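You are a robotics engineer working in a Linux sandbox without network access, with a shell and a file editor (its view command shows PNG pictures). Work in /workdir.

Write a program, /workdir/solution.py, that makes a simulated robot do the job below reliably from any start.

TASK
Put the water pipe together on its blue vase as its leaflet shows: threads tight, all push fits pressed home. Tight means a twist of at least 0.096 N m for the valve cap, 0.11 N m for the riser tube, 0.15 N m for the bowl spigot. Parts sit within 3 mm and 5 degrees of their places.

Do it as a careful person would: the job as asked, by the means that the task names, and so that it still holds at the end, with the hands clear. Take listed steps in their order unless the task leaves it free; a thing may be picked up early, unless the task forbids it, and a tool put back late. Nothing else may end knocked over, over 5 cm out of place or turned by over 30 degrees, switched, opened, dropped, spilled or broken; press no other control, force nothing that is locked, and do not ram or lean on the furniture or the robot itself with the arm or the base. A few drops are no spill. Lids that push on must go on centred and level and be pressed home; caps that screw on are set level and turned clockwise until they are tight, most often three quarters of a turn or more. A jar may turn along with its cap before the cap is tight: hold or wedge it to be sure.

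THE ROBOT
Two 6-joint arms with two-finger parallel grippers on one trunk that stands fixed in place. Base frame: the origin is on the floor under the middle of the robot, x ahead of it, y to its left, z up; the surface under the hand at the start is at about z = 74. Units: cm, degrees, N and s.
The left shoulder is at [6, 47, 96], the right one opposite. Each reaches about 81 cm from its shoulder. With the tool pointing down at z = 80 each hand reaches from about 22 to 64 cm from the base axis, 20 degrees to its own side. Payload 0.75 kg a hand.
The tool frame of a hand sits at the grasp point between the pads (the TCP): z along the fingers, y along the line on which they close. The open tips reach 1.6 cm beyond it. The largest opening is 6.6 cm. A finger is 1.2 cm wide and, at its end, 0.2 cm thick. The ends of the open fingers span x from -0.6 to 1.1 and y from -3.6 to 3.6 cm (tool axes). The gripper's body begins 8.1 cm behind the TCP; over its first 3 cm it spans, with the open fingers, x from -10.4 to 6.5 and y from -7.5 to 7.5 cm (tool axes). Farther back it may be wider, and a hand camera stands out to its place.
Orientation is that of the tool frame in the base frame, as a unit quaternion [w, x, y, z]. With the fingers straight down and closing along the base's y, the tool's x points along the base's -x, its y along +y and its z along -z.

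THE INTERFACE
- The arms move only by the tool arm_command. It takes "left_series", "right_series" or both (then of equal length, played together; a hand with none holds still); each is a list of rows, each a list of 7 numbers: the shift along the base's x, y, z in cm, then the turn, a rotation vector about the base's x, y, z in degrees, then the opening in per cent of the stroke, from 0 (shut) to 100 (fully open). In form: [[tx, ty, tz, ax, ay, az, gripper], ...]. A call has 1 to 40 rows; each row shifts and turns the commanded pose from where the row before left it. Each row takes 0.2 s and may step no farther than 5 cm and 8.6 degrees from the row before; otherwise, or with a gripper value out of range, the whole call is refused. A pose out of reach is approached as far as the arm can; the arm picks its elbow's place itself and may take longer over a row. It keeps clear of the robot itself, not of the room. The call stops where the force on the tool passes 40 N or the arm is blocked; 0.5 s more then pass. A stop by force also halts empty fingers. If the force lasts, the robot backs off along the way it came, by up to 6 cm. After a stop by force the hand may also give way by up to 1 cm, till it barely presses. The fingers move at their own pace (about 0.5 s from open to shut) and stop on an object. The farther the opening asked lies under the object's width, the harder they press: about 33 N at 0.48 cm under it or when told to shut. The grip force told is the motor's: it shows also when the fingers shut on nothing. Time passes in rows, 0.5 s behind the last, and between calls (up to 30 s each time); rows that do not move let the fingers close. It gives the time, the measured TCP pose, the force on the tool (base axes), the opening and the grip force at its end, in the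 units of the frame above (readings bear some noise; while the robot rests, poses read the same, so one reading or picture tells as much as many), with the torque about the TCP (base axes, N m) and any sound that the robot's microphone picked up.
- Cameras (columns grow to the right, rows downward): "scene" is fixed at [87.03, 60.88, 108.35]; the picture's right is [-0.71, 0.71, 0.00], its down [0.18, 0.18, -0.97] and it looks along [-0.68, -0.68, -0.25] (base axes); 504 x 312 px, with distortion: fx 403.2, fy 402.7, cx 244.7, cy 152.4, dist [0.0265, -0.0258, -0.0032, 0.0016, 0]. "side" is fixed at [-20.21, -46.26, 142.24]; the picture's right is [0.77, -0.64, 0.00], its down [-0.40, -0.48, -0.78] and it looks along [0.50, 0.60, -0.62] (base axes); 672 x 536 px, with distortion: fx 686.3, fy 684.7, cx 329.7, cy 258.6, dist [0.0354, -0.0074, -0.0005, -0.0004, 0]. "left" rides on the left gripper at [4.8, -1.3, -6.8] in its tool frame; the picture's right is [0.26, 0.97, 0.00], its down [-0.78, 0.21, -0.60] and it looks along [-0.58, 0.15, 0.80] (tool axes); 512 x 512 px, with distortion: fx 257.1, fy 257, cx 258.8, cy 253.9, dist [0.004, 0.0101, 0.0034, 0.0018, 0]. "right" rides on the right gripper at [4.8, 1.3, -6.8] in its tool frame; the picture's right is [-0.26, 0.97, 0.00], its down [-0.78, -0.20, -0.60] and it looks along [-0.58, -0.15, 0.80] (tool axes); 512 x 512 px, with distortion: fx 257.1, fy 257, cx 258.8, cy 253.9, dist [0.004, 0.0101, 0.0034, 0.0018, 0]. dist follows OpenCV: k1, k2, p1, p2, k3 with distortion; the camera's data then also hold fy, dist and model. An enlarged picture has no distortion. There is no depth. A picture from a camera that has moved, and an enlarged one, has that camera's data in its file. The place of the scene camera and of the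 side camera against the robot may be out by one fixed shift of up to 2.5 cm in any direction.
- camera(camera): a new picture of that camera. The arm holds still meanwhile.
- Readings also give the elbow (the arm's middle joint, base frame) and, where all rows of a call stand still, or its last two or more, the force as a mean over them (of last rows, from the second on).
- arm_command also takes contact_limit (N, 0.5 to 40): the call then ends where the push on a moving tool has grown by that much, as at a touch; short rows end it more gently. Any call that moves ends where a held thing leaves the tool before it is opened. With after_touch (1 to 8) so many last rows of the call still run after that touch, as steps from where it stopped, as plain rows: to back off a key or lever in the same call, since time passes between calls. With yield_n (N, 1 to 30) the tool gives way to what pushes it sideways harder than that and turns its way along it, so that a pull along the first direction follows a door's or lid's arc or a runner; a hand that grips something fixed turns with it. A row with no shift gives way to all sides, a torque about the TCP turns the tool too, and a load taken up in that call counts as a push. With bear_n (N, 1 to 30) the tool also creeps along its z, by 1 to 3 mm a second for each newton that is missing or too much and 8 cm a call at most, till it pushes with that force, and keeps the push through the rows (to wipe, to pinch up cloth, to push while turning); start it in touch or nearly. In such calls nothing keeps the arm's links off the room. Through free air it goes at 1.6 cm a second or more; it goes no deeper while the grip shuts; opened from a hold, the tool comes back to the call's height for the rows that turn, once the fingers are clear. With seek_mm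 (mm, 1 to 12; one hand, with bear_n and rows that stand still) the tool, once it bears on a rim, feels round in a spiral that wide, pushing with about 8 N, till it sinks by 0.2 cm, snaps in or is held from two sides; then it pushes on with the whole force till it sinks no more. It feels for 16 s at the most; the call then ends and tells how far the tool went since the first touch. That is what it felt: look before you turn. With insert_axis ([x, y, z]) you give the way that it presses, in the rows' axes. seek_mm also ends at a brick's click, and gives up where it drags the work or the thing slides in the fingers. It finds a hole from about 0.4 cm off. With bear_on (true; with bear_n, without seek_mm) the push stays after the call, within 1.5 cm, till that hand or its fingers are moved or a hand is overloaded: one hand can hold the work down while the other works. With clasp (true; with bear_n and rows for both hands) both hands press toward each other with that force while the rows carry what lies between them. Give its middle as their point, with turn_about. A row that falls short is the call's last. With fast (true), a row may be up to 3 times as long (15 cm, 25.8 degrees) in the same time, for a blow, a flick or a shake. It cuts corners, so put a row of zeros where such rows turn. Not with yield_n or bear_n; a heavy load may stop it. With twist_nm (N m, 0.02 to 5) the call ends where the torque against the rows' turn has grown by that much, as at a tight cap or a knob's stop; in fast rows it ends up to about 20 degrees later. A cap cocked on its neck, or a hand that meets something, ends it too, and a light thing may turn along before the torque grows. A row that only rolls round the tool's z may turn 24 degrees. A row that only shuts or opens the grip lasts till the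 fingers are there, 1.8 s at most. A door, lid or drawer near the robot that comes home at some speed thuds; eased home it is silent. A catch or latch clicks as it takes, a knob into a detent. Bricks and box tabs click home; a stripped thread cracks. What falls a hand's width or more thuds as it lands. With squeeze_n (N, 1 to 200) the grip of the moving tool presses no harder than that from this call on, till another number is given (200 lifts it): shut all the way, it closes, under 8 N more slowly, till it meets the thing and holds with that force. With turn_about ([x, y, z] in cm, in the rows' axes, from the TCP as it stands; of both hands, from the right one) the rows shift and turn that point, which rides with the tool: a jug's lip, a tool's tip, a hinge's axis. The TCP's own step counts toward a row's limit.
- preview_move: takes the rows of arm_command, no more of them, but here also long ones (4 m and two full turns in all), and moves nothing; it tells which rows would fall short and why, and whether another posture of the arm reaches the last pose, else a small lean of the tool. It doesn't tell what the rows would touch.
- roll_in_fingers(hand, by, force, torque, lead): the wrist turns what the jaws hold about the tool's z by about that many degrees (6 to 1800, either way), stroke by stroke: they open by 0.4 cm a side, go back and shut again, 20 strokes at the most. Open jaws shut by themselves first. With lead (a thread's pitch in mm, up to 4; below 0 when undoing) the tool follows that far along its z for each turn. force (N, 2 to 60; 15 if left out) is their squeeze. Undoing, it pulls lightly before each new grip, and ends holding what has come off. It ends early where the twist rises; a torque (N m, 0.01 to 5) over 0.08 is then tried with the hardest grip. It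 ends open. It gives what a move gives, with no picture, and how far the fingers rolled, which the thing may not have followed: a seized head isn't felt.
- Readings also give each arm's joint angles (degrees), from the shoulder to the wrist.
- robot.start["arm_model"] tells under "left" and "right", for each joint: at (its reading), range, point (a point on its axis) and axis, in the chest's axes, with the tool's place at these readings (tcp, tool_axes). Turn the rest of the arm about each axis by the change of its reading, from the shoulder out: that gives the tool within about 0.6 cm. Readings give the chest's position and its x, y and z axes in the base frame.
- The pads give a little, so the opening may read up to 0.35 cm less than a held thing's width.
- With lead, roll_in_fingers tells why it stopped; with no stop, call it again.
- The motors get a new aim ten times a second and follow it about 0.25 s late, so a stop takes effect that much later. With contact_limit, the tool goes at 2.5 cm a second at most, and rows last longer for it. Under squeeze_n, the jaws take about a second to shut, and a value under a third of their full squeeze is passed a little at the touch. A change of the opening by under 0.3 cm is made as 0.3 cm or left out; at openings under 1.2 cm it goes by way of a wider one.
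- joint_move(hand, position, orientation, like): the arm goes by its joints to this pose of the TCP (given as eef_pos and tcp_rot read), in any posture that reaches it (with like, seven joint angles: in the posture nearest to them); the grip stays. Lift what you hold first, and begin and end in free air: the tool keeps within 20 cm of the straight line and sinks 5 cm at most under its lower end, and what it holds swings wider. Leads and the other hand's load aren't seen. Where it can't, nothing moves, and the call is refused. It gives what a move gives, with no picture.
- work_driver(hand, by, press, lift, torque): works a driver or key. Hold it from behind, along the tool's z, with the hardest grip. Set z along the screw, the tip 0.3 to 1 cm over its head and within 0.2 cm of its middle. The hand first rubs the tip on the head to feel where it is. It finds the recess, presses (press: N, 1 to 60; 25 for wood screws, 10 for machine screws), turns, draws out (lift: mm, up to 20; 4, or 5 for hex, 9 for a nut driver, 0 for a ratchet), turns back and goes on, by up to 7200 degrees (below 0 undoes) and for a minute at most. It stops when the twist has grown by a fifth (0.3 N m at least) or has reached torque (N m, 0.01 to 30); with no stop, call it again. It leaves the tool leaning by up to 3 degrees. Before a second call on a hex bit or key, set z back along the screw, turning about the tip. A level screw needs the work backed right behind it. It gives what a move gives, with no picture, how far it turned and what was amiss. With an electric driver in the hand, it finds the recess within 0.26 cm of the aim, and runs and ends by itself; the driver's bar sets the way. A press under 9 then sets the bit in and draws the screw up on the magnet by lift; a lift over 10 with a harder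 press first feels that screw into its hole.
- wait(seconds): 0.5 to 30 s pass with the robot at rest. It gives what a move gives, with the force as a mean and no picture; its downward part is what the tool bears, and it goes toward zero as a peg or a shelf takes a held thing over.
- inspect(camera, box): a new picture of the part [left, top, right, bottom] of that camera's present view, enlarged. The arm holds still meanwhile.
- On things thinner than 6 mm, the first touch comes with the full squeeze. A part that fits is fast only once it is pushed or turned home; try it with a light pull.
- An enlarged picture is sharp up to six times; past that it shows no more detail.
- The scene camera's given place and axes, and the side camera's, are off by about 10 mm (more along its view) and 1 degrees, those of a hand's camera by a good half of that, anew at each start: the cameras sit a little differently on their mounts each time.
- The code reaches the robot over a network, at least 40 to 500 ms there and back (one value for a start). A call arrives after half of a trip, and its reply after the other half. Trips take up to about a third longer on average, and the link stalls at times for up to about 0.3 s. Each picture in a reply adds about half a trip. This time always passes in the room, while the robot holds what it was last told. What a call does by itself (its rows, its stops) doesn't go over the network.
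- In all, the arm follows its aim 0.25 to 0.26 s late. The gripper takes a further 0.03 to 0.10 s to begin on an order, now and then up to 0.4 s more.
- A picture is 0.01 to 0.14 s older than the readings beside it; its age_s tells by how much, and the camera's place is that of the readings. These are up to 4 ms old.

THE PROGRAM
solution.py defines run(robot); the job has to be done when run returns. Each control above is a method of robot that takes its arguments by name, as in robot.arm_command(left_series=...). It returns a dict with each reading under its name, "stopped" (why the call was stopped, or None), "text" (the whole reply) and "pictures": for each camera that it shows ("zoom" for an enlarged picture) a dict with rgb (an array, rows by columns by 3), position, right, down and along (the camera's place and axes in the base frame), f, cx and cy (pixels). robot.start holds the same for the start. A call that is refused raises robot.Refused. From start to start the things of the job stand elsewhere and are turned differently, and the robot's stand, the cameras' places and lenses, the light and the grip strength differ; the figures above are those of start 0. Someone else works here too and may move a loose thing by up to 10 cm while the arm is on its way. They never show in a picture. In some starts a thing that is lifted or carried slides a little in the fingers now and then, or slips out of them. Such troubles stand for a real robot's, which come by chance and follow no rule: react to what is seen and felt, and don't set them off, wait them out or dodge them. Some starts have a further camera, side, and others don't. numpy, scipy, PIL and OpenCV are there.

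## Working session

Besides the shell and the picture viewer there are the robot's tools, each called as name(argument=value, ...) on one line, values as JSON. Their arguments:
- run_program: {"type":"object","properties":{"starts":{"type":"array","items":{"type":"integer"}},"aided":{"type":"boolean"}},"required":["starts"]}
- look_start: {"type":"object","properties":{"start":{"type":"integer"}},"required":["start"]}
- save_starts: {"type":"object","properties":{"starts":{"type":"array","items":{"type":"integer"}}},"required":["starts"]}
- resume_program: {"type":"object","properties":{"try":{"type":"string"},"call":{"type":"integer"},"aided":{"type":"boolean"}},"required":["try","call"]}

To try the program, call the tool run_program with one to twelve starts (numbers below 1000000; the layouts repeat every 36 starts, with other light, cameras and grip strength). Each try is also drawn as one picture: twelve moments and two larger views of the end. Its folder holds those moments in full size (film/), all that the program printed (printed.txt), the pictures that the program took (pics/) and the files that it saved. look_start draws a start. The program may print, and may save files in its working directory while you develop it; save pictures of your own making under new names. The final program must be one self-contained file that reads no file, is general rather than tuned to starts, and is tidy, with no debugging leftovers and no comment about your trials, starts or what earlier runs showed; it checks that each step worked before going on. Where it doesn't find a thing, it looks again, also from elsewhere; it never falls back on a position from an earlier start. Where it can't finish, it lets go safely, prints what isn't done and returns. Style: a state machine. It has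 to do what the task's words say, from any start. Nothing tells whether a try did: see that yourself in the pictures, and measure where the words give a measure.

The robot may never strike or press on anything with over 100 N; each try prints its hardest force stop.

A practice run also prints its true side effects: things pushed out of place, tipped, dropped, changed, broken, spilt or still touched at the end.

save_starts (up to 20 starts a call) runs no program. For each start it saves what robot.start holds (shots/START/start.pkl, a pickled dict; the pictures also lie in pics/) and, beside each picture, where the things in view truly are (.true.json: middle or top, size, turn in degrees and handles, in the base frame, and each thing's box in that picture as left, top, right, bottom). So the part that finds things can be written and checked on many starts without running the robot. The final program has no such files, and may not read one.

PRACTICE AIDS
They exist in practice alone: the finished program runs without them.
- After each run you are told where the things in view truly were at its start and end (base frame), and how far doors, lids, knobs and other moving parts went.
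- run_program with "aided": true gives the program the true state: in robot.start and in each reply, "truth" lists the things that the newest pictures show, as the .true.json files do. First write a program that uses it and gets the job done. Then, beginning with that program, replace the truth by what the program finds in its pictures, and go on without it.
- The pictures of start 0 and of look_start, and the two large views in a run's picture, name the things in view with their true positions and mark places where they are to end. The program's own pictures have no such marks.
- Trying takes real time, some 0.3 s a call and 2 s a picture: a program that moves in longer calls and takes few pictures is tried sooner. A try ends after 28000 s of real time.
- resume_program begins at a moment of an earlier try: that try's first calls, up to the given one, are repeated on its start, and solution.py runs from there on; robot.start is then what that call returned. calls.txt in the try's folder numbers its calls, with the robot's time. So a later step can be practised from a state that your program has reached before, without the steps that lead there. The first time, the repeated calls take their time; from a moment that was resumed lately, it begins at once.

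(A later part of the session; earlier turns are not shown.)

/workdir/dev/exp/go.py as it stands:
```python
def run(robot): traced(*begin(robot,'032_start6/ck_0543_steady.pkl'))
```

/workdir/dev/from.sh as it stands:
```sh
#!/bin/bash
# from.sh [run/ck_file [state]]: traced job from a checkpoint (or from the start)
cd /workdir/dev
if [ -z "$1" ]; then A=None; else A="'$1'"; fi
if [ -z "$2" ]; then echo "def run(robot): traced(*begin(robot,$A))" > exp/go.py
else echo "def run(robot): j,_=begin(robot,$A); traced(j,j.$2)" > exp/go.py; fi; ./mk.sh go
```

```bash
cd /workdir/dev; cat src/e_belief.py src/g_sight.py; ./from.sh
```

```text
# ---------------------------------------------------------------- where things are believed to be

def variances(shift, turn):
    return np.diag(np.r_[np.broadcast_to(shift, 3), np.broadcast_to(turn, 3)] ** 2.0)


def twice(R):
    return np.kron(np.eye(2), R)


class Belief:
    """The joint uncertainty of the arms' errors and of every thing's pose: an extended Kalman filter."""

    def __init__(self):
        self.doubt, self.members = np.zeros((0, 0)), []

    def enrol(self, member, doubt):
        index = slice(len(self.doubt), len(self.doubt) + len(doubt))
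        self.doubt = np.pad(self.doubt, (0, len(doubt)))
        self.members.append(member)
        self.loosen(index, doubt)
        return index

    def loosen(self, index, doubt, keep=1.0):
        self.doubt[index] *= keep
        self.doubt[:, index] *= keep
        self.doubt[index, index] += doubt

    def surprise(self, slopes, miss, noise):
        return float(miss @ np.linalg.solve(slopes @ self.doubt @ slopes.T + noise, miss))

    def learn(self, slopes, miss, noise):
        link = slopes @ self.doubt
        gain = np.linalg.solve(link @ slopes.T + noise, link).T
        self.doubt -= gain @ link
        self.doubt = (self.doubt + self.doubt.T) / 2
        change = gain @ miss
        for member in self.members:
            member.correct(change[member.index])


class Frame:
    """An uncertain pose that rides on a parent frame, or on the room."""

    def __init__(self, belief, parent, local, doubt, pivot=np.zeros(3)):
        self.belief, self.parent, self.local, self.pivot = belief, parent, local, pivot
        self.index = belief.enrol(self, doubt)

    @property
    def pose(self):
        return self.parent.pose @ self.local if self.parent else self.local

    def correct(self, change):
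        self.local = nudged(self.local, change, self.pivot)

    def slopes(self, point):
        """How a point on this frame shifts, and how the frame turns, with each unknown."""
        slopes = self.parent.slopes(point) if self.parent else np.zeros((6, len(self.belief.doubt)))
        axes = self.parent.pose.R if self.parent else np.eye(3)
        own = twice(axes)
        own[:3, 3:] = np.radians(cross(axes.T, point - self.pose @ self.pivot)).T
        slopes[:, self.index] += own
        return slopes

    def put(self, pose, doubt, parent=None):
        self.parent, self.local = parent, parent.pose.inv @ pose if parent else pose
        self.loosen(doubt, keep=0.0)

    def loosen(self, doubt, keep=1.0):
        self.belief.loosen(self.index, doubt, keep)


class Thing(Frame):
    def __init__(self, belief, name):
        self.name, self.shape = name, SHAPES[name]
        self.trust, self.sightings = 0.0, []
        super().__init__(belief, None, Pose(), variances(5, 20), self.shape.middle)

    @property
    def known(self):
        return bool(self.trust > 0 and self.base.trust > 0)

    @property
    def middle(self):
        return self.pose @ self.pivot

    @property
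    def base(self):
        return self.parent.base if isinstance(self.parent, Thing) else self

    def jostle(self, share=1.0):
        """Allows for a shift of the thing: on the table or in its seat, or sliding and pivoting between fingers."""
        if isinstance(self.parent, Tool):
            self.loosen_about(PINCH, share ** 2 * variances([0.25, 0.08, 0.25], [7, 8, 4]))
        elif self.name == "vase":
            self.loosen(share ** 2 * variances([0.4, 0.4, 0.01], [0.05, 0.05, 5.0]))
        else:
            self.loosen(share ** 2 * variances(0.4, 5.0))

    def loosen_about(self, point, doubt):
        lever = np.eye(6)
        lever[:3, 3:] = np.radians(cross(np.eye(3), self.local @ self.pivot - point)).T
        self.loosen(lever @ doubt @ lever.T)


class Tool:
    """The frame of an arm's fingers as it truly lies, from the motors' angles and the errors learnt so far.

    The errors are the base's place and, for each joint, a zero offset, a sag per N m and a play that
    changes with posture.
    """

    OFFSET = np.array([1.2, 1.2, 1.2, 2.5, 2.5, 2.5])
    SAG = np.array([0.0, 0.12, 0.25, 0.6, 0.6, 0.0])
    PLAY = np.array([0.05, 0.05, 0.06, 0.12, 0.12, 0.15])

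    def __init__(self, belief, model, motors, mount):
        self.belief, self.model, self.mount = belief, model, mount
        self.base = Frame(belief, None, Pose(), variances([1.0, 1.0, 0.4], [0.5, 0.5, 0.05]), model.shoulder)
        self.errors = np.zeros((3, 6))
        self.index = belief.enrol(self, np.diag(np.r_[self.OFFSET, self.SAG, self.PLAY] ** 2))
        self.camera = Frame(belief, self, mount, variances(0.45, 0.4))
        self.motors = motors
        self.follow(motors)

    def follow(self, motors):
        keep = math.exp(-norm((motors - self.motors) * [1, 1, 1, 0.5, 0.5, 0.2]) / 25)
        self.motors, self.load = motors, self.model.weights(motors)
        self.shake(keep)

    def relax(self, share):
        self.belief.loosen(self.index, share * np.diag(np.r_[self.OFFSET, self.SAG, np.zeros(6)] ** 2))

    def shake(self, keep):
        self.errors[2] *= keep
        self.belief.loosen(slice(self.index.stop - 6, self.index.stop), np.diag(self.PLAY ** 2 * (1 - keep ** 2)), keep)
        self.correct(np.zeros(18))

    def correct(self, change):
        self.errors += change.reshape(3, 6)
        self.q = self.motors + self.errors[0] + self.errors[1] * self.load + self.errors[2]
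        self.pose = self.base.local @ self.model.forward(self.q)

    def motors_for(self, q):
        return q - self.errors[0] - self.errors[1] * self.model.weights(q - self.errors[0]) - self.errors[2]

    def jacobian(self, q, point):
        return twice(self.base.local.R) @ self.model.jacobian(q, self.base.local.inv @ point)

    def slopes(self, point):
        slopes, joints = self.base.slopes(point), self.jacobian(self.q, point)
        slopes[:, self.index] = np.hstack([joints, joints * self.load, joints])
        return slopes

    def solve(self, R, p, near=None):
        return self.model.inverse(self.base.local.R.T @ R, self.base.local.inv @ p, near)

    def at(self, q):
        return self.base.local @ self.model.forward(q)


# ---------------------------------------------------------------- learning from pictures

WORK_SPACE = np.array([[17.0, -54.0], [82.0, 54.0]])
LONG = ("hub", "riser", "hose spigot")
SURE = 0.28
SYMMETRY = {"hub": 180, "rack": 360, "block": 90}


def resting(name, pose):
    """The pose nearest to this one in which a thing rests on the table."""
    middle = pose @ SHAPES[name].middle
    rest = min(rests(name), key=lambda rest: abs(angle(rest.axis, EZ) - angle(pose.axis, EZ)))
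    axis = rot(EZ * (heading(pose.axis) - heading(rest.axis))) @ rest.axis
    return pose.turned(swing(pose.axis, axis), middle).shifted(EZ * (rest @ SHAPES[name].middle - middle))


class Shot:
    """A picture from a hand's camera, to be used before that arm moves on."""

    def __init__(self, world, arm, box=None):
        self.world, self.arm, self.camera = world, arm, arm.tool.camera
        self.view = arm.picture(box)

    def blockers(self, *unless):
        inward = self.camera.pose.inv
        return [(shape, inward @ pose) for shape, pose in self.world.solids() if shape not in unless]

    def shows(self, point):
        point = self.camera.pose.inv @ point
        return point[2] > 1 and self.view.holds(self.view.project(point))

    def slopes(self, frame, shape):
        point = frame.pose @ shape.middle
        return twice(self.camera.pose.R.T) @ (frame.slopes(point) - self.camera.slopes(point))

    def match(self, frame, shape, slack=variances([0.06, 0.06, 0.15], 1.0)):
        slopes = self.slopes(frame, shape)
        doubt = 2 * slopes @ self.world.belief.doubt @ slopes.T + slack
        return find(self.view, shape, self.camera.pose.inv @ frame.pose, self.blockers(shape), doubt)

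    def tint(self, fit, name):
        """The share of a fitted thing that has the right colour."""
        points = fit.pose @ fit.shape.facing(fit.pose.inv.p)
        points = points[self.view.holds(self.view.project(points)) & ~hidden(points, fit.blockers)]
        if len(points) < 3:
            return 0.0
        return painted(sample(self.view.colour, self.view.project(points)[None]), PAINT[name]).mean()

    def below(self, uv, height):
        """The point at this height that a pixel shows."""
        camera = self.camera.pose
        ray = self.view.ray(uv) @ camera.R.T
        return camera.p + ray * (height - camera.p[2]) / np.minimum(ray[..., 2:], -0.05)

    def beside(self, solids):
        """The pixels that look at the work space and show none of these placed shapes."""
        w, h = self.view.size
        spots = self.below(np.stack(np.meshgrid(np.arange(2, w, 4), np.arange(2, h, 4)), -1), TABLE + 2)
        mask = ((spots[..., :2] > WORK_SPACE[0]) & (spots[..., :2] < WORK_SPACE[1])).all(-1)
        mask = cv2.resize(mask.astype(np.uint8), (w, h))
        for shape, pose in solids:
            for solid in shape.solids:
                points = pose @ solid.corners
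                if (points[:, 2] > 0.8).sum() > 2:
                    points[:, 2] = np.maximum(points[:, 2], 0.8)
                    corners = cv2.convexHull(self.view.project(points).astype(np.int32))
                    cv2.fillConvexPoly(mask, corners, 0)
                    cv2.polylines(mask, [corners], True, 0, 9)
        return mask > 0

    def patches(self, paint, radius, mask):
        """The pixels at the middles of patches of about this colour and size."""
        colour = self.view.colour
        here = painted(colour, paint) & mask
        if paint == "steel":
            shine = np.log(colour[..., 2] + 0.3)
            streaked = cv2.dilate(abs(shine - cv2.GaussianBlur(shine, (0, 0), 3)), np.ones((5, 5), np.uint8)) > 0.07
            here = streaked & (cv2.erode(here.astype(np.uint8), np.ones((7, 7), np.uint8)) > 0)
        if paint == "white":
            here &= colour[..., 2] > 1.2
        here = pooled(here.astype(np.float32), 4)
        size = 0.2 * radius * self.view.f / (self.camera.pose.p[2] - TABLE)
        strength = cv2.GaussianBlur(here, (0, 0), 0.6 * size) - cv2.GaussianBlur(here, (0, 0), 1.8 * size)
        found = []
        while strength.max() > 0.07 and len(found) < 5:
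            v, u = np.unravel_index(strength.argmax(), strength.shape)
            found.append(np.array([4 * u + 2, 4 * v + 2]))
            cv2.circle(strength, (int(u), int(v)), int(1.3 * size) + 2, 0, -1)
        return found

    def guesses(self, name, uv, reach, fallen):
        """How well each way of resting near this pixel suits the picture, as (score, name, pose in the room)."""
        shape, camera, found = SHAPES[name], self.camera.pose, []
        blockers = self.blockers(shape)
        for rest in rests(name)[:None if fallen else 2 if name in LONG else 1]:
            spot = self.below(uv, (rest @ shape.middle)[2]) * [1, 1, 0]
            upright = abs(rest.axis[2]) > 0.99
            for yaw in range(0, SYMMETRY.get(name, 1) if upright else 360, 15 if shape.radius > 3.5 else 30):
                pose = camera.inv @ Pose(rot(EZ * yaw), spot) @ rest
                if yaw == 0:
                    near = [blocker for blocker in blockers if in_line(shape, pose, *blocker)]
                score, pose = search(self.view, shape, pose, reach, near)[0]
                found.append((score, name, camera @ pose))
        return sorted(found, key=first, reverse=True)

    def sheet(self):
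        """The pose of the leaflet, as a sheet brighter than all round it, and how many cm of its border agree."""
        shine = cv2.dilate(self.view.tone.min(2), np.ones((3, 3), np.uint8))
        paper = cv2.dilate(painted(self.view.colour, "paper").astype(np.uint8), np.ones((5, 5), np.uint8))
        rays = self.view.ray(np.stack(np.meshgrid(*map(np.arange, self.view.size // 8)), -1).reshape(-1, 2) * 8 + 4)
        free = ~hidden(20 * rays, self.blockers()[:4]).reshape(self.view.size[::-1] // 8)
        foot, top = SHAPES["leaflet"].corners[[0, 4]] * [1, 0, 1]
        up, long = unit(top - foot), norm(top - foot)
        border = [(foot + y * EY + s * long * up, up * (2 * s - 1)) for y in range(-18, 19, 4) for s in (0, 1)]
        border += [(foot + 21 * s * EY + h * up, s * EY) for h in range(3, 30, 4) for s in (1, -1)]
        points = np.array([[point - 0.6 * out, point + 0.9 * out] for point, out in border])
        spots = np.stack(np.meshgrid(np.arange(58, 88, 0.8), np.arange(-32, 18, 1.0), [TABLE]), -1).reshape(-1, 3)
        found = []
        for yaw in range(-14, 15, 2):
            uv = self.view.project(self.camera.pose.inv @ (points @ rot(EZ * yaw).T + spots[:, None, None]))
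            u, v = np.moveaxis(np.clip(uv, 0, self.view.size - 1).astype(int), -1, 0)
            agree = np.clip((shine[v, u] @ [1, -1]) / 10, 0, 1) * paper[v, u][..., 0] - 0.5
            length = 8 * (agree * (self.view.holds(uv) & free[v // 8, u // 8]).all(-1)).sum(1)
            found.append((length.max(), Pose(rot(EZ * yaw), spots[length.argmax()])))
        return max(found, key=first)

    def absorb(self, frame, fit, limit=35.0):
        """Corrects the belief by a fit, unless the two are too much at odds."""
        middle = fit.pose @ fit.shape.middle
        flaw = variances(0.015, 200 if fit.shape is SHAPES["ball"] else min(1.0, 2.0 / fit.shape.radius))
        flaw[:3, :3] += np.outer(middle, middle) * (0.012 / min(fit.shape.radius, 4.0)) ** 2
        for coarseness in (30.0, 1.0):
            slopes = fit.root @ self.slopes(frame, fit.shape)
            miss = -fit.misfit(self.camera.pose.inv @ frame.pose)
            noise = coarseness * (1 + (0.52 / fit.score) ** 7) * (np.eye(6) + fit.root @ flaw @ fit.root.T)
            if coarseness > 1:
                fit.surprise = self.world.belief.surprise(slopes, miss, noise / 15)
                if fit.surprise > limit:
                    return False
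            self.world.belief.learn(slopes, miss, noise)
        return True


class Chart:
    """What the pictures have shown of the table top, in squares of 1 cm."""

    def __init__(self):
        x, y = np.meshgrid(*(np.arange(low, high + 1) for low, high in WORK_SPACE.T), indexing="ij")
        self.spots = np.stack([x, y, np.full(x.shape, TABLE)], -1)
        self.seen, self.bare, self.searched = np.zeros((3, *x.shape))

    def add(self, shot):
        points = shot.camera.pose.inv @ self.spots
        uv = shot.view.project(points)
        seen = shot.view.holds(uv) & (sample(shot.beside(shot.blockers()).astype(np.float32), uv) > 0.5)
        seen = seen * np.clip((60 - norm(points, axis=-1)) / 20, 0, 1)
        self.seen += seen
        self.searched += seen
        self.bare += seen * (sample(shot.view.colour, uv)[..., 1] < 0.22)

    def wipe(self, spot, radius):
        stale = (norm((self.spots - spot)[..., :2], axis=-1) < radius) & (self.bare < 0.1 * self.seen)
        self.seen[stale] = 0

    def away(self, squares):
        """For each square, the distance to the nearest of these."""
        return ndimage.distance_transform_edt(~squares) if squares.any() else np.full(squares.shape, 99.0)

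    def clutter(self):
        """Squares on which something other than the table or a known thing was seen."""
        return ndimage.binary_opening((self.seen > 0.3) & (self.bare < 0.1 * self.seen), np.ones((2, 2)))

    def read(self, values, points):
        return ndimage.map_coordinates(values, np.moveaxis(points[..., :2] - WORK_SPACE[0], -1, 0), order=1, mode="nearest")


class World:
    def __init__(self, robot):
        self.belief, self.chart, self.sounds = Belief(), Chart(), collections.Counter()
        self.arms = [Arm(robot, self.belief, self.sounds, hand) for hand in HANDS]
        self.arms[0].other, self.arms[1].other = self.arms[::-1]
        self.things = {name: Thing(self.belief, name) for name in SHAPES}

    def known(self):
        return [thing for thing in self.things.values() if thing.known]

    def solids(self):
        hands = [(shape, arm.tool.pose) for arm in self.arms for shape in fingers(round(arm.width, 2))]
        return hands + [(thing.shape, thing.pose) for thing in self.known()]

    def pin(self, thing, pose, shift, turn, limit=20.0):
        """Learns that a thing has a pose, along those of the room's axes for which the deviation is small."""
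        slopes, noise = thing.slopes(thing.middle), variances(shift, turn)
        miss = difference(pose, thing.pose, thing.pivot)
        if self.belief.surprise(slopes, miss, noise) < limit:
            self.belief.learn(slopes, miss, noise)

    def settle(self, thing, slack=1.0):
        """Learns that a thing rests on the table, if it seems to."""
        pose = resting(thing.name, thing.pose)
        upright = abs(pose.axis[2]) > 0.99
        rack = self.things["rack"]
        if thing.name != "ball" and (upright or rack.known and norm(rack.middle - thing.middle) > 13):
            self.pin(thing, pose, slack * np.array([9, 9, 0.03 if upright else 0.08]),
                     slack * np.array([0.2, 0.2, 90]) if upright else 90, limit=14.0)

    def relax(self):
        """Lets newer pictures count for more than older ones."""
        for arm in self.arms:
            arm.tool.relax(0.004)
        for thing in self.known():
            if not thing.parent:
                thing.loosen(variances(0.05, 0.4))

    def doubt_between(self, frame, other, point):
        slopes = frame.slopes(point) - other.slopes(point)
        return slopes @ self.belief.doubt @ slopes.T

    def check(self, shot, thing, mover=None, least=0.36):
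        """Looks for a thing where it should be: the fit if it is there, None if it is out of sight, else False.

        The mover is the frame that takes the blame if the thing shows clearly better a little way off.
        """
        fit = shot.match(thing, thing.shape)
        if fit.share < (0.15 if fit.score > 0.65 else 0.3) and fit.outline.length < 10:
            return None
        if mover and fit.score < 0.62:
            moved = shot.match(thing, thing.shape, variances(0.5, 6.0))
            if moved.score > max(fit.score + 0.12, 0.5) and moved.share > max(0.8 * fit.share, 0.3):
                fit = moved
                mover.jostle()
        if 0.36 <= fit.score < least:
            return None
        if fit.score < least or shot.tint(fit, thing.name) < 0.25 or not shot.absorb(thing, fit):
            return False if fit.share > 0.6 else None
        sight = unit(shot.camera.pose.p - thing.middle)
        if all(angle(sight, other) > 15 for other in thing.sightings):
            thing.sightings.append(sight)
            thing.trust += fit.score - 0.3
        return fit

    def review(self, shot):
        """Checks the known things in a picture, and forgets those that are missed more often than seen."""
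        for thing in sorted(self.known(), key=lambda thing: -thing.shape.radius):
            if thing.name in PAINT and shot.shows(thing.middle):
                if self.check(shot, thing) is False and not thing.parent:
                    thing.trust = min(thing.trust - 0.25, SURE)

    def scan(self, shot, paints, fallen):
        """Looks in a picture for the missing things of these colours."""
        for paint in paints:
            for name in PAINTS[paint][3]:
                if self.things[name].trust > SURE or name == "block" and not self.things["rack"].known:
                    continue
                mask = shot.beside(shot.blockers(*[SHAPES["rack"], SHAPES["block"]] * (paint in ("red", "steel") or fallen)))
                radius = min(SHAPES[name].radius, 5.0)
                leads = [shot.guesses(name, uv, 1.0 + 0.6 * radius, fallen)[0] for uv in shot.patches(paint, radius, mask)]
                for score, _, pose in sorted(leads, key=first, reverse=True)[:2]:
                    if score > (0.27 if name in LONG else 0.33) and self.things[name].trust <= SURE:
                        self.identify(shot.arm, name, pose, fallen)

    def identify(self, arm, name, pose, fallen):
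        """Takes a close picture of what may be a missing thing, and weighs it against the others of its colour."""
        spot = pose @ SHAPES[name].middle
        shot = Shot(self, arm, arm.box_round(spot, SHAPES[name].radius + 1.2))
        camera = shot.camera.pose
        uv, fits = shot.view.project(camera.inv @ spot), []
        doubt = twice(camera.R.T) @ variances([0.5, 0.5, 0.9], 5.0) @ twice(camera.R)
        for rival in PAINTS[PAINT[name]][3]:
            shape = SHAPES[rival]
            if self.things[rival].trust > SURE and norm(self.things[rival].middle - spot) > shape.radius:
                continue
            guesses = shot.guesses(rival, uv, 1.0 + abs(shape.radius - SHAPES[name].radius), fallen or shape.radius < 2.5)
            for score, _, guess in guesses[:2]:
                for spin in (0, 180) if rival == "hub" else (0,):
                    if score > max(0.26, guesses[0][0] - 0.08):
                        fit = find(shot.view, shape, camera.inv @ guess @ Pose(rot(EZ * spin)), shot.blockers(shape), doubt)
                        if fit.share > 0.6 and fit.weakest() > 0.15 and shot.tint(fit, rival) > 0.3:
                            fits.append(((fit.score - 0.25) * fit.outline.length ** 0.4, rival, fit))
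        if fits:
            _, name, fit = max(fits, key=first)
            if fit.score > 0.44 and fit.score - 0.3 > self.things[name].trust:
                self.admit(shot, self.things[name], fit)

    def admit(self, shot, thing, fit):
        pose = shot.camera.pose @ fit.pose
        if thing.name == "ball" or thing.name == "bead" and pose.axis[2] < 0:
            pose = pose.turned(swing(pose.axis, EZ if thing.name == "ball" else -pose.axis), pose @ thing.pivot)
        thing.put(spun_like(pose, thing.pose) if thing.shape.round else pose, variances(4.0, 12.0))
        thing.trust, thing.sightings = fit.score - 0.3, [unit(shot.camera.pose.p - thing.middle)]
        shot.absorb(thing, fit)
        if thing.trust > SURE:
            self.settle(thing, 8.0)
        else:
            thing.loosen(variances(0.4, 4.0))
        self.chart.wipe(thing.middle, thing.shape.radius + 0.6 * thing.shape.height)

    def seek_leaflet(self, arm):
        length, pose = Shot(self, arm).sheet()
        leaflet = self.things["leaflet"]
        if (length - 25) / 70 > leaflet.trust:
            leaflet.put(pose, variances(1.0, 2.0))
            leaflet.trust = (length - 25) / 70
2635 ../solution.py
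```

run_program(starts=[6,4,3,8,15,24], aided=true)

```text
start 6: the program ran to its end; ended at 2235 s after 1245 calls; force stops 0; side effects: none; picture: runs/035_start6/film.png
truly, at the start (base frame, cm): water pipe vase middle [40.8, -13.7, 79.2], turned -88.0 degrees; valve ball middle [38.5, 5.5, 76.8], turned -90.0 degrees; brass collar middle [57.4, -13.8, 75.3], turned 17.0 degrees; green stem bead middle [35.8, -40.1, 75.5], turned -179.0 degrees; coal dish middle [53.2, -31.2, 74.8], turned 87.0 degrees; coal lid middle [39.1, -26.6, 75.6], turned -111.0 degrees; large white seal middle [48.1, -2.7, 75.2], turned 95.0 degrees; water pipe hub middle [50.0, 9.4, 76.6], turned 72.0 degrees; valve cap middle [55.7, -4.0, 75.0], turned -15.0 degrees; small black seal middle [53.1, 19.0, 74.9], turned -11.0 degrees; hose spigot middle [24.7, -38.2, 74.9], turned -95.0 degrees; riser tube middle [22.6, -17.3, 75.0], turned 115.0 degrees; bowl spigot middle [27.5, 15.9, 75.4], turned -9.0 degrees; orange bowl seal middle [42.4, -35.4, 75.0], turned -72.0 degrees; clay pipe head middle [26.9, -29.3, 76.6], turned -14.0 degrees; oak cap rail middle [40.5, 24.9, 75.3], turned 0.0 degrees
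truly, at the end (base frame, cm): water pipe vase middle [41.2, -14.4, 79.2], turned -52.0 degrees; valve ball middle [43.9, -17.5, 88.2], turned -155.0 degrees; brass collar middle [41.2, -14.4, 90.5], turned 56.0 degrees; green stem bead middle [41.2, -14.4, 93.3], turned -150.0 degrees; coal dish middle [41.2, -14.4, 95.6], turned 51.0 degrees; coal lid middle [41.2, -14.4, 103.4], turned -65.0 degrees; large white seal middle [41.2, -14.4, 84.1], turned 132.0 degrees; water pipe hub middle [41.2, -14.4, 83.0], turned 132.0 degrees; valve cap middle [43.9, -17.5, 88.6], turned -11.0 degrees; small black seal middle [38.4, -11.4, 88.9], turned -35.0 degrees; hose spigot middle [38.4, -11.4, 90.6], turned -114.0 degrees; riser tube middle [41.2, -14.4, 91.8], turned -147.0 degrees; bowl spigot middle [41.2, -14.4, 96.5], turned -71.0 degrees; orange bowl seal middle [41.2, -14.4, 97.4], turned 85.0 degrees; clay pipe head middle [41.2, -14.4, 99.8], turned -86.0 degrees; dome stud middle [27.9, 39.2, 76.8], turned -90.0 degrees

start 4: the simulator could not run this start; take another

start 3: the simulator could not run this start; take another

start 8: the simulator could not run this start; take another

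start 15: the program ran to its end; ended at 749 s after 457 calls; force stops 7, the hardest at 54 N; side effects: none; picture: runs/035_start15/film.png
truly, at the start (base frame, cm): water pipe vase middle [55.0, -1.6, 79.2], turned 77.0 degrees; valve ball middle [43.5, 15.5, 76.8], turned -90.0 degrees; brass collar middle [35.0, -8.9, 75.3], turned 122.0 degrees; green stem bead middle [42.0, -6.4, 75.5], turned -142.0 degrees; coal dish middle [55.5, -23.1, 74.8], turned -68.0 degrees; coal lid middle [39.7, -17.2, 75.6], turned -125.0 degrees; large white seal middle [38.8, 1.6, 75.2], turned 180.0 degrees; water pipe hub middle [58.2, 13.1, 76.6], turned -1.0 degrees; valve cap middle [24.9, 6.3, 75.0], turned 102.0 degrees; small black seal middle [28.7, -4.4, 74.9], turned -111.0 degrees; hose spigot middle [38.2, 11.9, 74.9], turned -13.0 degrees; riser tube middle [32.1, 25.0, 75.0], turned -110.0 degrees; bowl spigot middle [28.3, 16.5, 75.4], turned -153.0 degrees; orange bowl seal middle [29.4, -17.2, 75.0], turned 110.0 degrees; clay pipe head middle [42.0, -27.6, 76.6], turned 154.0 degrees; dome stud middle [32.9, 41.6, 76.8], turned -90.0 degrees
truly, at the end (base frame, cm): water pipe vase middle [30.1, 15.7, 79.2], turned 113.0 degrees; valve ball middle [27.7, 12.4, 88.3], turned -147.0 degrees; brass collar middle [35.0, -8.9, 75.3], turned 122.0 degrees; green stem bead middle [42.0, -6.4, 75.5], turned -142.0 degrees; coal dish middle [55.5, -23.1, 74.8], turned -68.0 degrees; coal lid middle [39.7, -17.2, 75.6], turned -125.0 degrees; large white seal middle [30.1, 15.8, 84.3], turned 45.0 degrees; water pipe hub middle [30.1, 15.8, 83.1], turned 55.0 degrees; valve cap middle [27.7, 12.4, 89.0], turned 14.0 degrees; small black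 seal middle [32.5, 19.1, 89.0], turned 12.0 degrees; hose spigot middle [38.2, 11.9, 74.9], turned -13.0 degrees; riser tube middle [32.1, 25.0, 75.0], turned -110.0 degrees; bowl spigot middle [28.5, -10.9, 75.4], turned -93.0 degrees; orange bowl seal middle [29.4, -17.2, 75.0], turned 110.0 degrees; clay pipe head middle [42.0, -27.6, 76.6], turned 154.0 degrees; dome stud middle [28.1, 41.6, 76.8], turned -90.0 degrees

start 24: the simulator could not run this start; take another
```

```bash
cd /workdir/dev; for s in 6 4 3 8 15 24; do echo "== $s"; grep STATE ../runs/035_start$s/log.txt | tail -1; grep -c PRINT ../runs/035_start$s/log.txt; tail -3 ../runs/035_start$s/log.txt | cut -c1-200; done
```

```text
== 6
1243 STATE finish  2222s cpu 346
7
1244    . arm_ l 26  [ 27.33  43.31 111.03] F [ 4.  -0.8  1.9] Mz -0.08 w 6.55 0.1  
1245    . arm_ r 24  [ 28.61 -43.65 110.94] F [3.2 1.  4.2] Mz 0.11 w 0.0 26.0  
1245 PRINT The water pipe is put together.
== 4
221 STATE swivel ball 407s cpu 186
1
221    . arm_ l 7  [32.89 11.18 90.64] F [-1.1 -0.5 -3.3] Mz 0.01 w 6.57 0.1   miss [ -1.8   2.5 -24. ]
221 STATE choose ball 407s cpu 186
221 STATE swivel ball 407s cpu 186
== 3
308 STATE fit black seal 406s cpu 101
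0
308 ERRAND right black seal 2.26 fit [-0.07  1.66] tilts 0.22 1.2
308 STATE fit black seal 406s cpu 101
309    . arm_ r 15  [ 45.72 -18.09  94.66] F [0.2 0.8 2.9] Mz -0.04 w 2.18 1.5  
== 8
187 STATE choose hub 276s cpu 103
1
228    . arm_ r 6  [ 52.88 -38.58  97.17] F [ 8.9  1.7 -2.1] Mz -0.06 w 2.21 32.4  
231   check r dish False 0.33 1.0 -1 [ 57.75 -35.38  74.88] t0.8 TRUE [57.2, -35.5, 74.8] t0 y-22
231   check r dish False 0.25 0.72 -1 [ 57.73 -35.39  74.87] t0.8 TRUE [57.2, -35.5, 74.8] t0 y-22
== 15
454 STATE choose valve cap 743s cpu 276
11
                                    ~~~~^^^^^^^^^^
TypeError: _() got an unexpected keyword argument 'least'

== 24
312 STATE confirm hub 427s cpu 80
8
312 STATE confirm hub 427s cpu 80
313 CONFIRM hub False 0.1 0.24 0
314    . arm_ l 22  [36.54 -7.63 84.3 ] F [-3.   5.7  3.5] Mz 0.01 w 6.6 0.1  
```

```bash
cd /workdir/runs; ls -la --time-style=full-iso 035_start*/log.txt 035_start*/ck_0000* 035_start*/printed.txt; dmesg 2>/dev/null | tail -5; cat /sys/fs/cgroup/memory.events /sys/fs/cgroup/memory.peak /sys/fs/cgroup/memory.max 2>/dev/null; free -m; df -h /workdir | tail -1; du -sh 035_start*; ls 035_start4 | grep -v "^fit_\|^ck_"
```

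```text
-rw-r--r-- 1 agent agent 582805 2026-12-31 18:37:18.058375603 +0000 035_start15/ck_0000_survey.pkl
-rw-r--r-- 1 agent agent  59818 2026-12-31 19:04:04.478342358 +0000 035_start15/log.txt
-rw-r--r-- 1 agent agent      0 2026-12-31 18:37:17.563690775 +0000 035_start15/printed.txt
-rw-r--r-- 1 agent agent 582805 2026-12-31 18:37:33.117722823 +0000 035_start24/ck_0000_survey.pkl
-rw-r--r-- 1 agent agent  26270 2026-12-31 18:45:50.471490947 +0000 035_start24/log.txt
-rw-r--r-- 1 agent agent      0 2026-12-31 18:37:32.703803676 +0000 035_start24/printed.txt
-rw-r--r-- 1 agent agent 582805 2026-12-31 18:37:20.278357041 +0000 035_start3/ck_0000_survey.pkl
-rw-r--r-- 1 agent agent  24683 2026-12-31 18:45:53.454290200 +0000 035_start3/log.txt
-rw-r--r-- 1 agent agent      0 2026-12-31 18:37:19.866182906 +0000 035_start3/printed.txt
-rw-r--r-- 1 agent agent 582805 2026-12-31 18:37:34.905730417 +0000 035_start4/ck_0000_survey.pkl
-rw-r--r-- 1 agent agent  19860 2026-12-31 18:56:09.650319658 +0000 035_start4/log.txt
-rw-r--r-- 1 agent agent      0 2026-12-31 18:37:34.278266336 +0000 035_start4/printed.txt
-rw-r--r-- 1 agent agent 582805 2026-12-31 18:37:19.949602161 +0000 035_start6/ck_0000_survey.pkl
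-rw-r--r-- 1 agent agent 129467 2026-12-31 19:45:45.886461941 +0000 035_start6/log.txt
-rw-r--r-- 1 agent agent      0 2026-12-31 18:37:19.544486207 +0000 035_start6/printed.txt
-rw-r--r-- 1 agent agent 582805 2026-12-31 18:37:20.465848220 +0000 035_start8/ck_0000_survey.pkl
-rw-r--r-- 1 agent agent  17355 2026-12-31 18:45:45.706289830 +0000 035_start8/log.txt
-rw-r--r-- 1 agent agent      0 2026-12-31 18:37:20.062265657 +0000 035_start8/printed.txt
               total        used        free      shared  buff/cache   available
Mem:            3984         332        3684          13         185        3652
Swap:              0           0           0
/dev/vda        252G  3.9G   78G   5% /
129M	035_start15
84M	035_start24
78M	035_start3
67M	035_start4
226M	035_start6
65M	035_start8
log.txt
moves.pk
pics
printed.txt
solution.py
```

View /workdir/runs/035_start6/film.png

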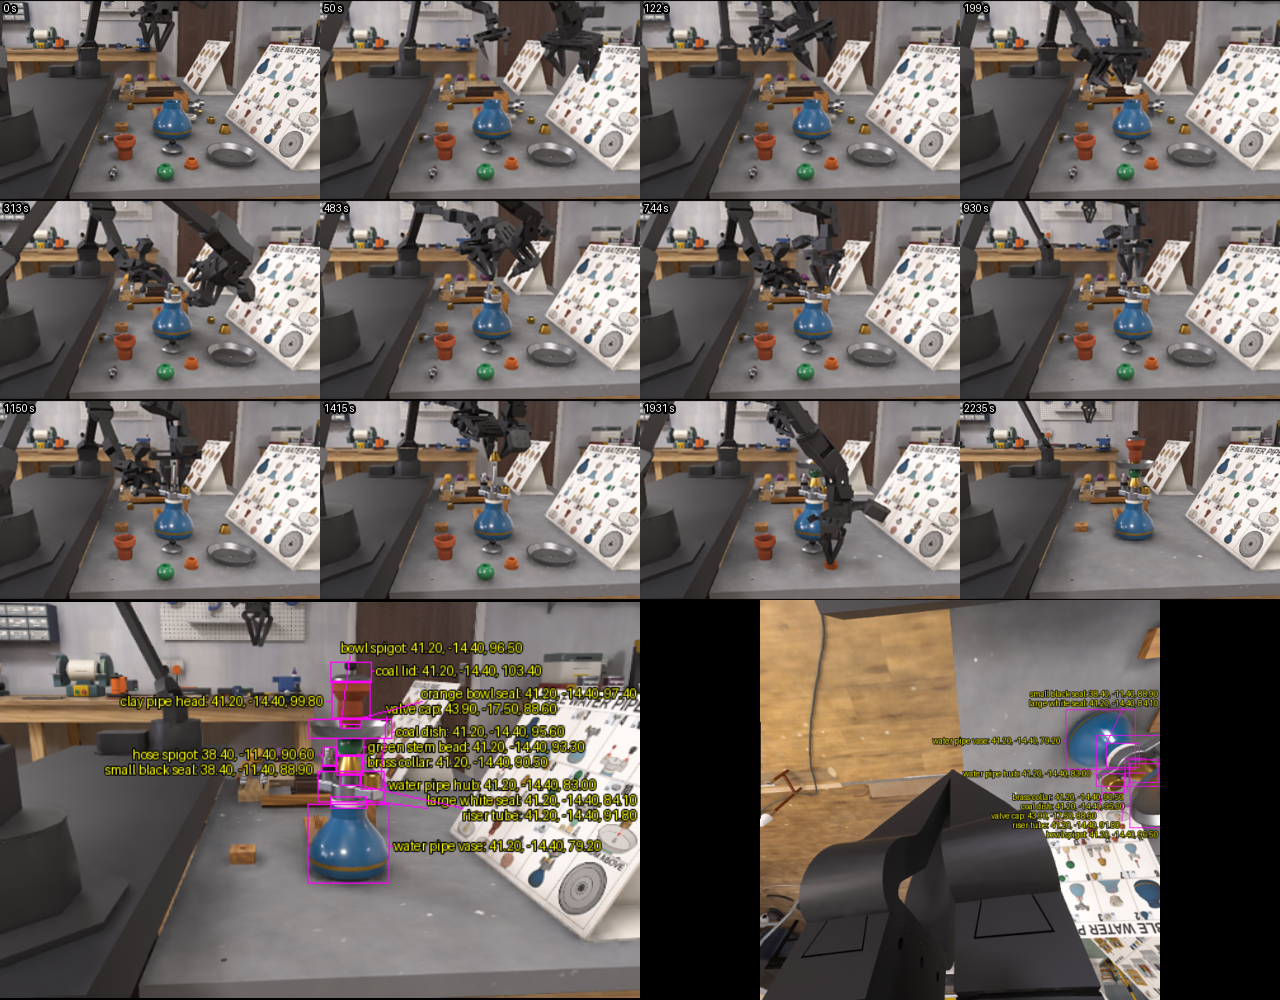

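```bash
cd /workdir/dev; ./sm 035_start6 | cut -c1-150 | awk 'NR>0' | head -120
```

```text
174 ERRAND right white seal 4.8 fit [2.18 2.15] tilts 12.08 11.78
184 ERRAND right white seal 2.6 fit [2.12 2.13] tilts 12.02 11.98
214 r 5 F[-0.1 0.4 21.1] {'heard': 'snap'}
217 CONFIRM white seal True 0.01 0.14 0
217 ERRAND left hub 11.58 fit [4.11 11.55] tilts 21.72 95.95
226 ERRAND left hub 4.15 fit [4.27 11.59] tilts 20.62 78.16
266 r 4 F[0.5 -0.6 21.9] {'heard': 'snap'}
269 CONFIRM hub False 0.11 0.11 0
271 CONFIRM hub True -0.04 0.11 0
271 ERRAND right ball 6.41 fit [0. 0.8] tilts 23.97 24.05
281 ERRAND right ball 6.53 fit [-0.03 0.73] tilts 24.23 23.69
301 TINT 0.94
307 PRINT In 'swivel': the right hand met something on its way.
315 PRINT In 'swivel': the right hand met something on its way.
317 ERRAND left black seal 7.03 fit [0. 1.6] tilts 36.14 36.1
326 ERRAND left black seal 4.53 fit [-0.12 1.69] tilts 36.53 35.66
355 r 5 F[0.1 0.4 17.7] {'heard': 'snap pop'}
367 r 4 F[2.5 2.9 13.9] {'heard': 'snap'}
370 CONFIRM black seal False 0.14 0.33 0
372 CONFIRM black seal True 0.01 0.33 0
384 ERRAND right valve cap 6.25 fit [0. 1.4] tilts 35.99 35.63
393 ERRAND right valve cap 3.01 fit [-0.03 1.43] tilts 36.22 35.58
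414 HOLD 4.21 [4.6 0. 9.7] [-0.95 0. -0.31] 23
429 IDLE 0.06
501 STROKE 0.18
511 PRINT The valve cap took a twist of 0.20 N m.
515 CONFIRM valve cap True -0.02 0.54 0
515 ERRAND right hose spigot 8.89 fit [0. 3.35] tilts 13.72 95.83
524 ERRAND right hose spigot 4.77 fit [-0.08 3.32] tilts 13.65 95.32
554 r 5 F[1.6 3.9 19.3] {'heard': 'pop'}
555 r 5 F[-2. 1.8 24.7] {'heard': 'snap'}
567 r 4 F[3. 1.4 14.] {'heard': 'snap'}
570 CONFIRM hose spigot False 0.11 0.22 0
572 CONFIRM hose spigot True 0.01 0.18 0
572 ERRAND right riser 7.71 fit [0. 3.] tilts 37.41 59.85
582 ERRAND right riser 4.08 fit [0.16 2.89] tilts 37.78 59.18
603 HOLD 4.18 [4.6 0. 9.7] [-0.95 0. -0.31] 7
618 IDLE 0.06
786 STROKE 0.19
795 STROKE 0.24
797 PRINT The riser took a twist of 0.24 N m.
801 CONFIRM riser True 0.0 1.18 0
801 ERRAND right collar 9.22 fit [-0.05 0.78] tilts 35.69 35.92
811 ERRAND right collar 3.13 fit [-0.26 0.65] tilts 36.47 36.59
834 CONFIRM collar True 0.15 0.36 0
834 ERRAND right bead 2.39 fit [0. 1.7] tilts 0.28 0.23
843 ERRAND right bead 1.44 fit [-0.02 1.74] tilts 0.71 0.53
869 CONFIRM bead True 0.11 0.84 0
869 ERRAND right dish 5.62 fit [5.5 1.05] tilts 32.85 33.12
878 ERRAND right dish 1.98 fit [5.48 1.05] tilts 33.25 31.78
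905 CONFIRM dish False 0.05 0.18 0
907 CONFIRM dish False 0.04 0.24 0
909 CONFIRM dish True 0.08 0.13 0
909 ERRAND right bowl spigot 6.45 fit [0. 2.2] tilts 35.94 36.18
919 ERRAND right bowl spigot 2.34 fit [-0.05 2.22] tilts 35.96 36.31
943 HOLD 4.18 [4.6 0. 9.7] [-0.95 0. -0.31] 23
957 IDLE 0.07
1066 STROKE 0.24
1074 STROKE 0.25
1076 PRINT The bowl spigot took a twist of 0.25 N m.
1080 CONFIRM bowl spigot False -0.06 0.12 0
1082 CONFIRM bowl spigot True -0.06 0.22 0
1082 ERRAND right orange seal 3.08 fit [0. 1.6] tilts 0.26 0.47
1091 ERRAND right orange seal 2.67 fit [-0.2 1.74] tilts 0.59 2.31
1121 r 4 F[1.4 1.4 18.2] {'heard': 'snap'}
1124 CONFIRM orange seal True 0.02 0.17 0
1124 ERRAND right head 3.26 fit [0. 4.55] tilts 12.12 12.22
1133 ERRAND right head 1.67 fit [-0.09 4.56] tilts 11.91 12.22
1167 r 3 F[3.1 2.8 17.3] {'heard': 'snap'}
1170 CONFIRM head True 0.01 0.69 0
1170 ERRAND right lid 3.35 fit [0. 2.8] tilts 12.18 12.06
1181 ERRAND right lid 1.96 fit [0.1 2.79] tilts 12.84 11.79
1209 r 3 F[-1.7 -1.9 12.8] {'heard': 'pop'}
1243 CONFIRM lid True -0.06 0.93 2
1243 PRINT The lid sits in its place but a snap was missed.
1243 STATE finish 2222s cpu 346
1245 PRINT The water pipe is put together.
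```

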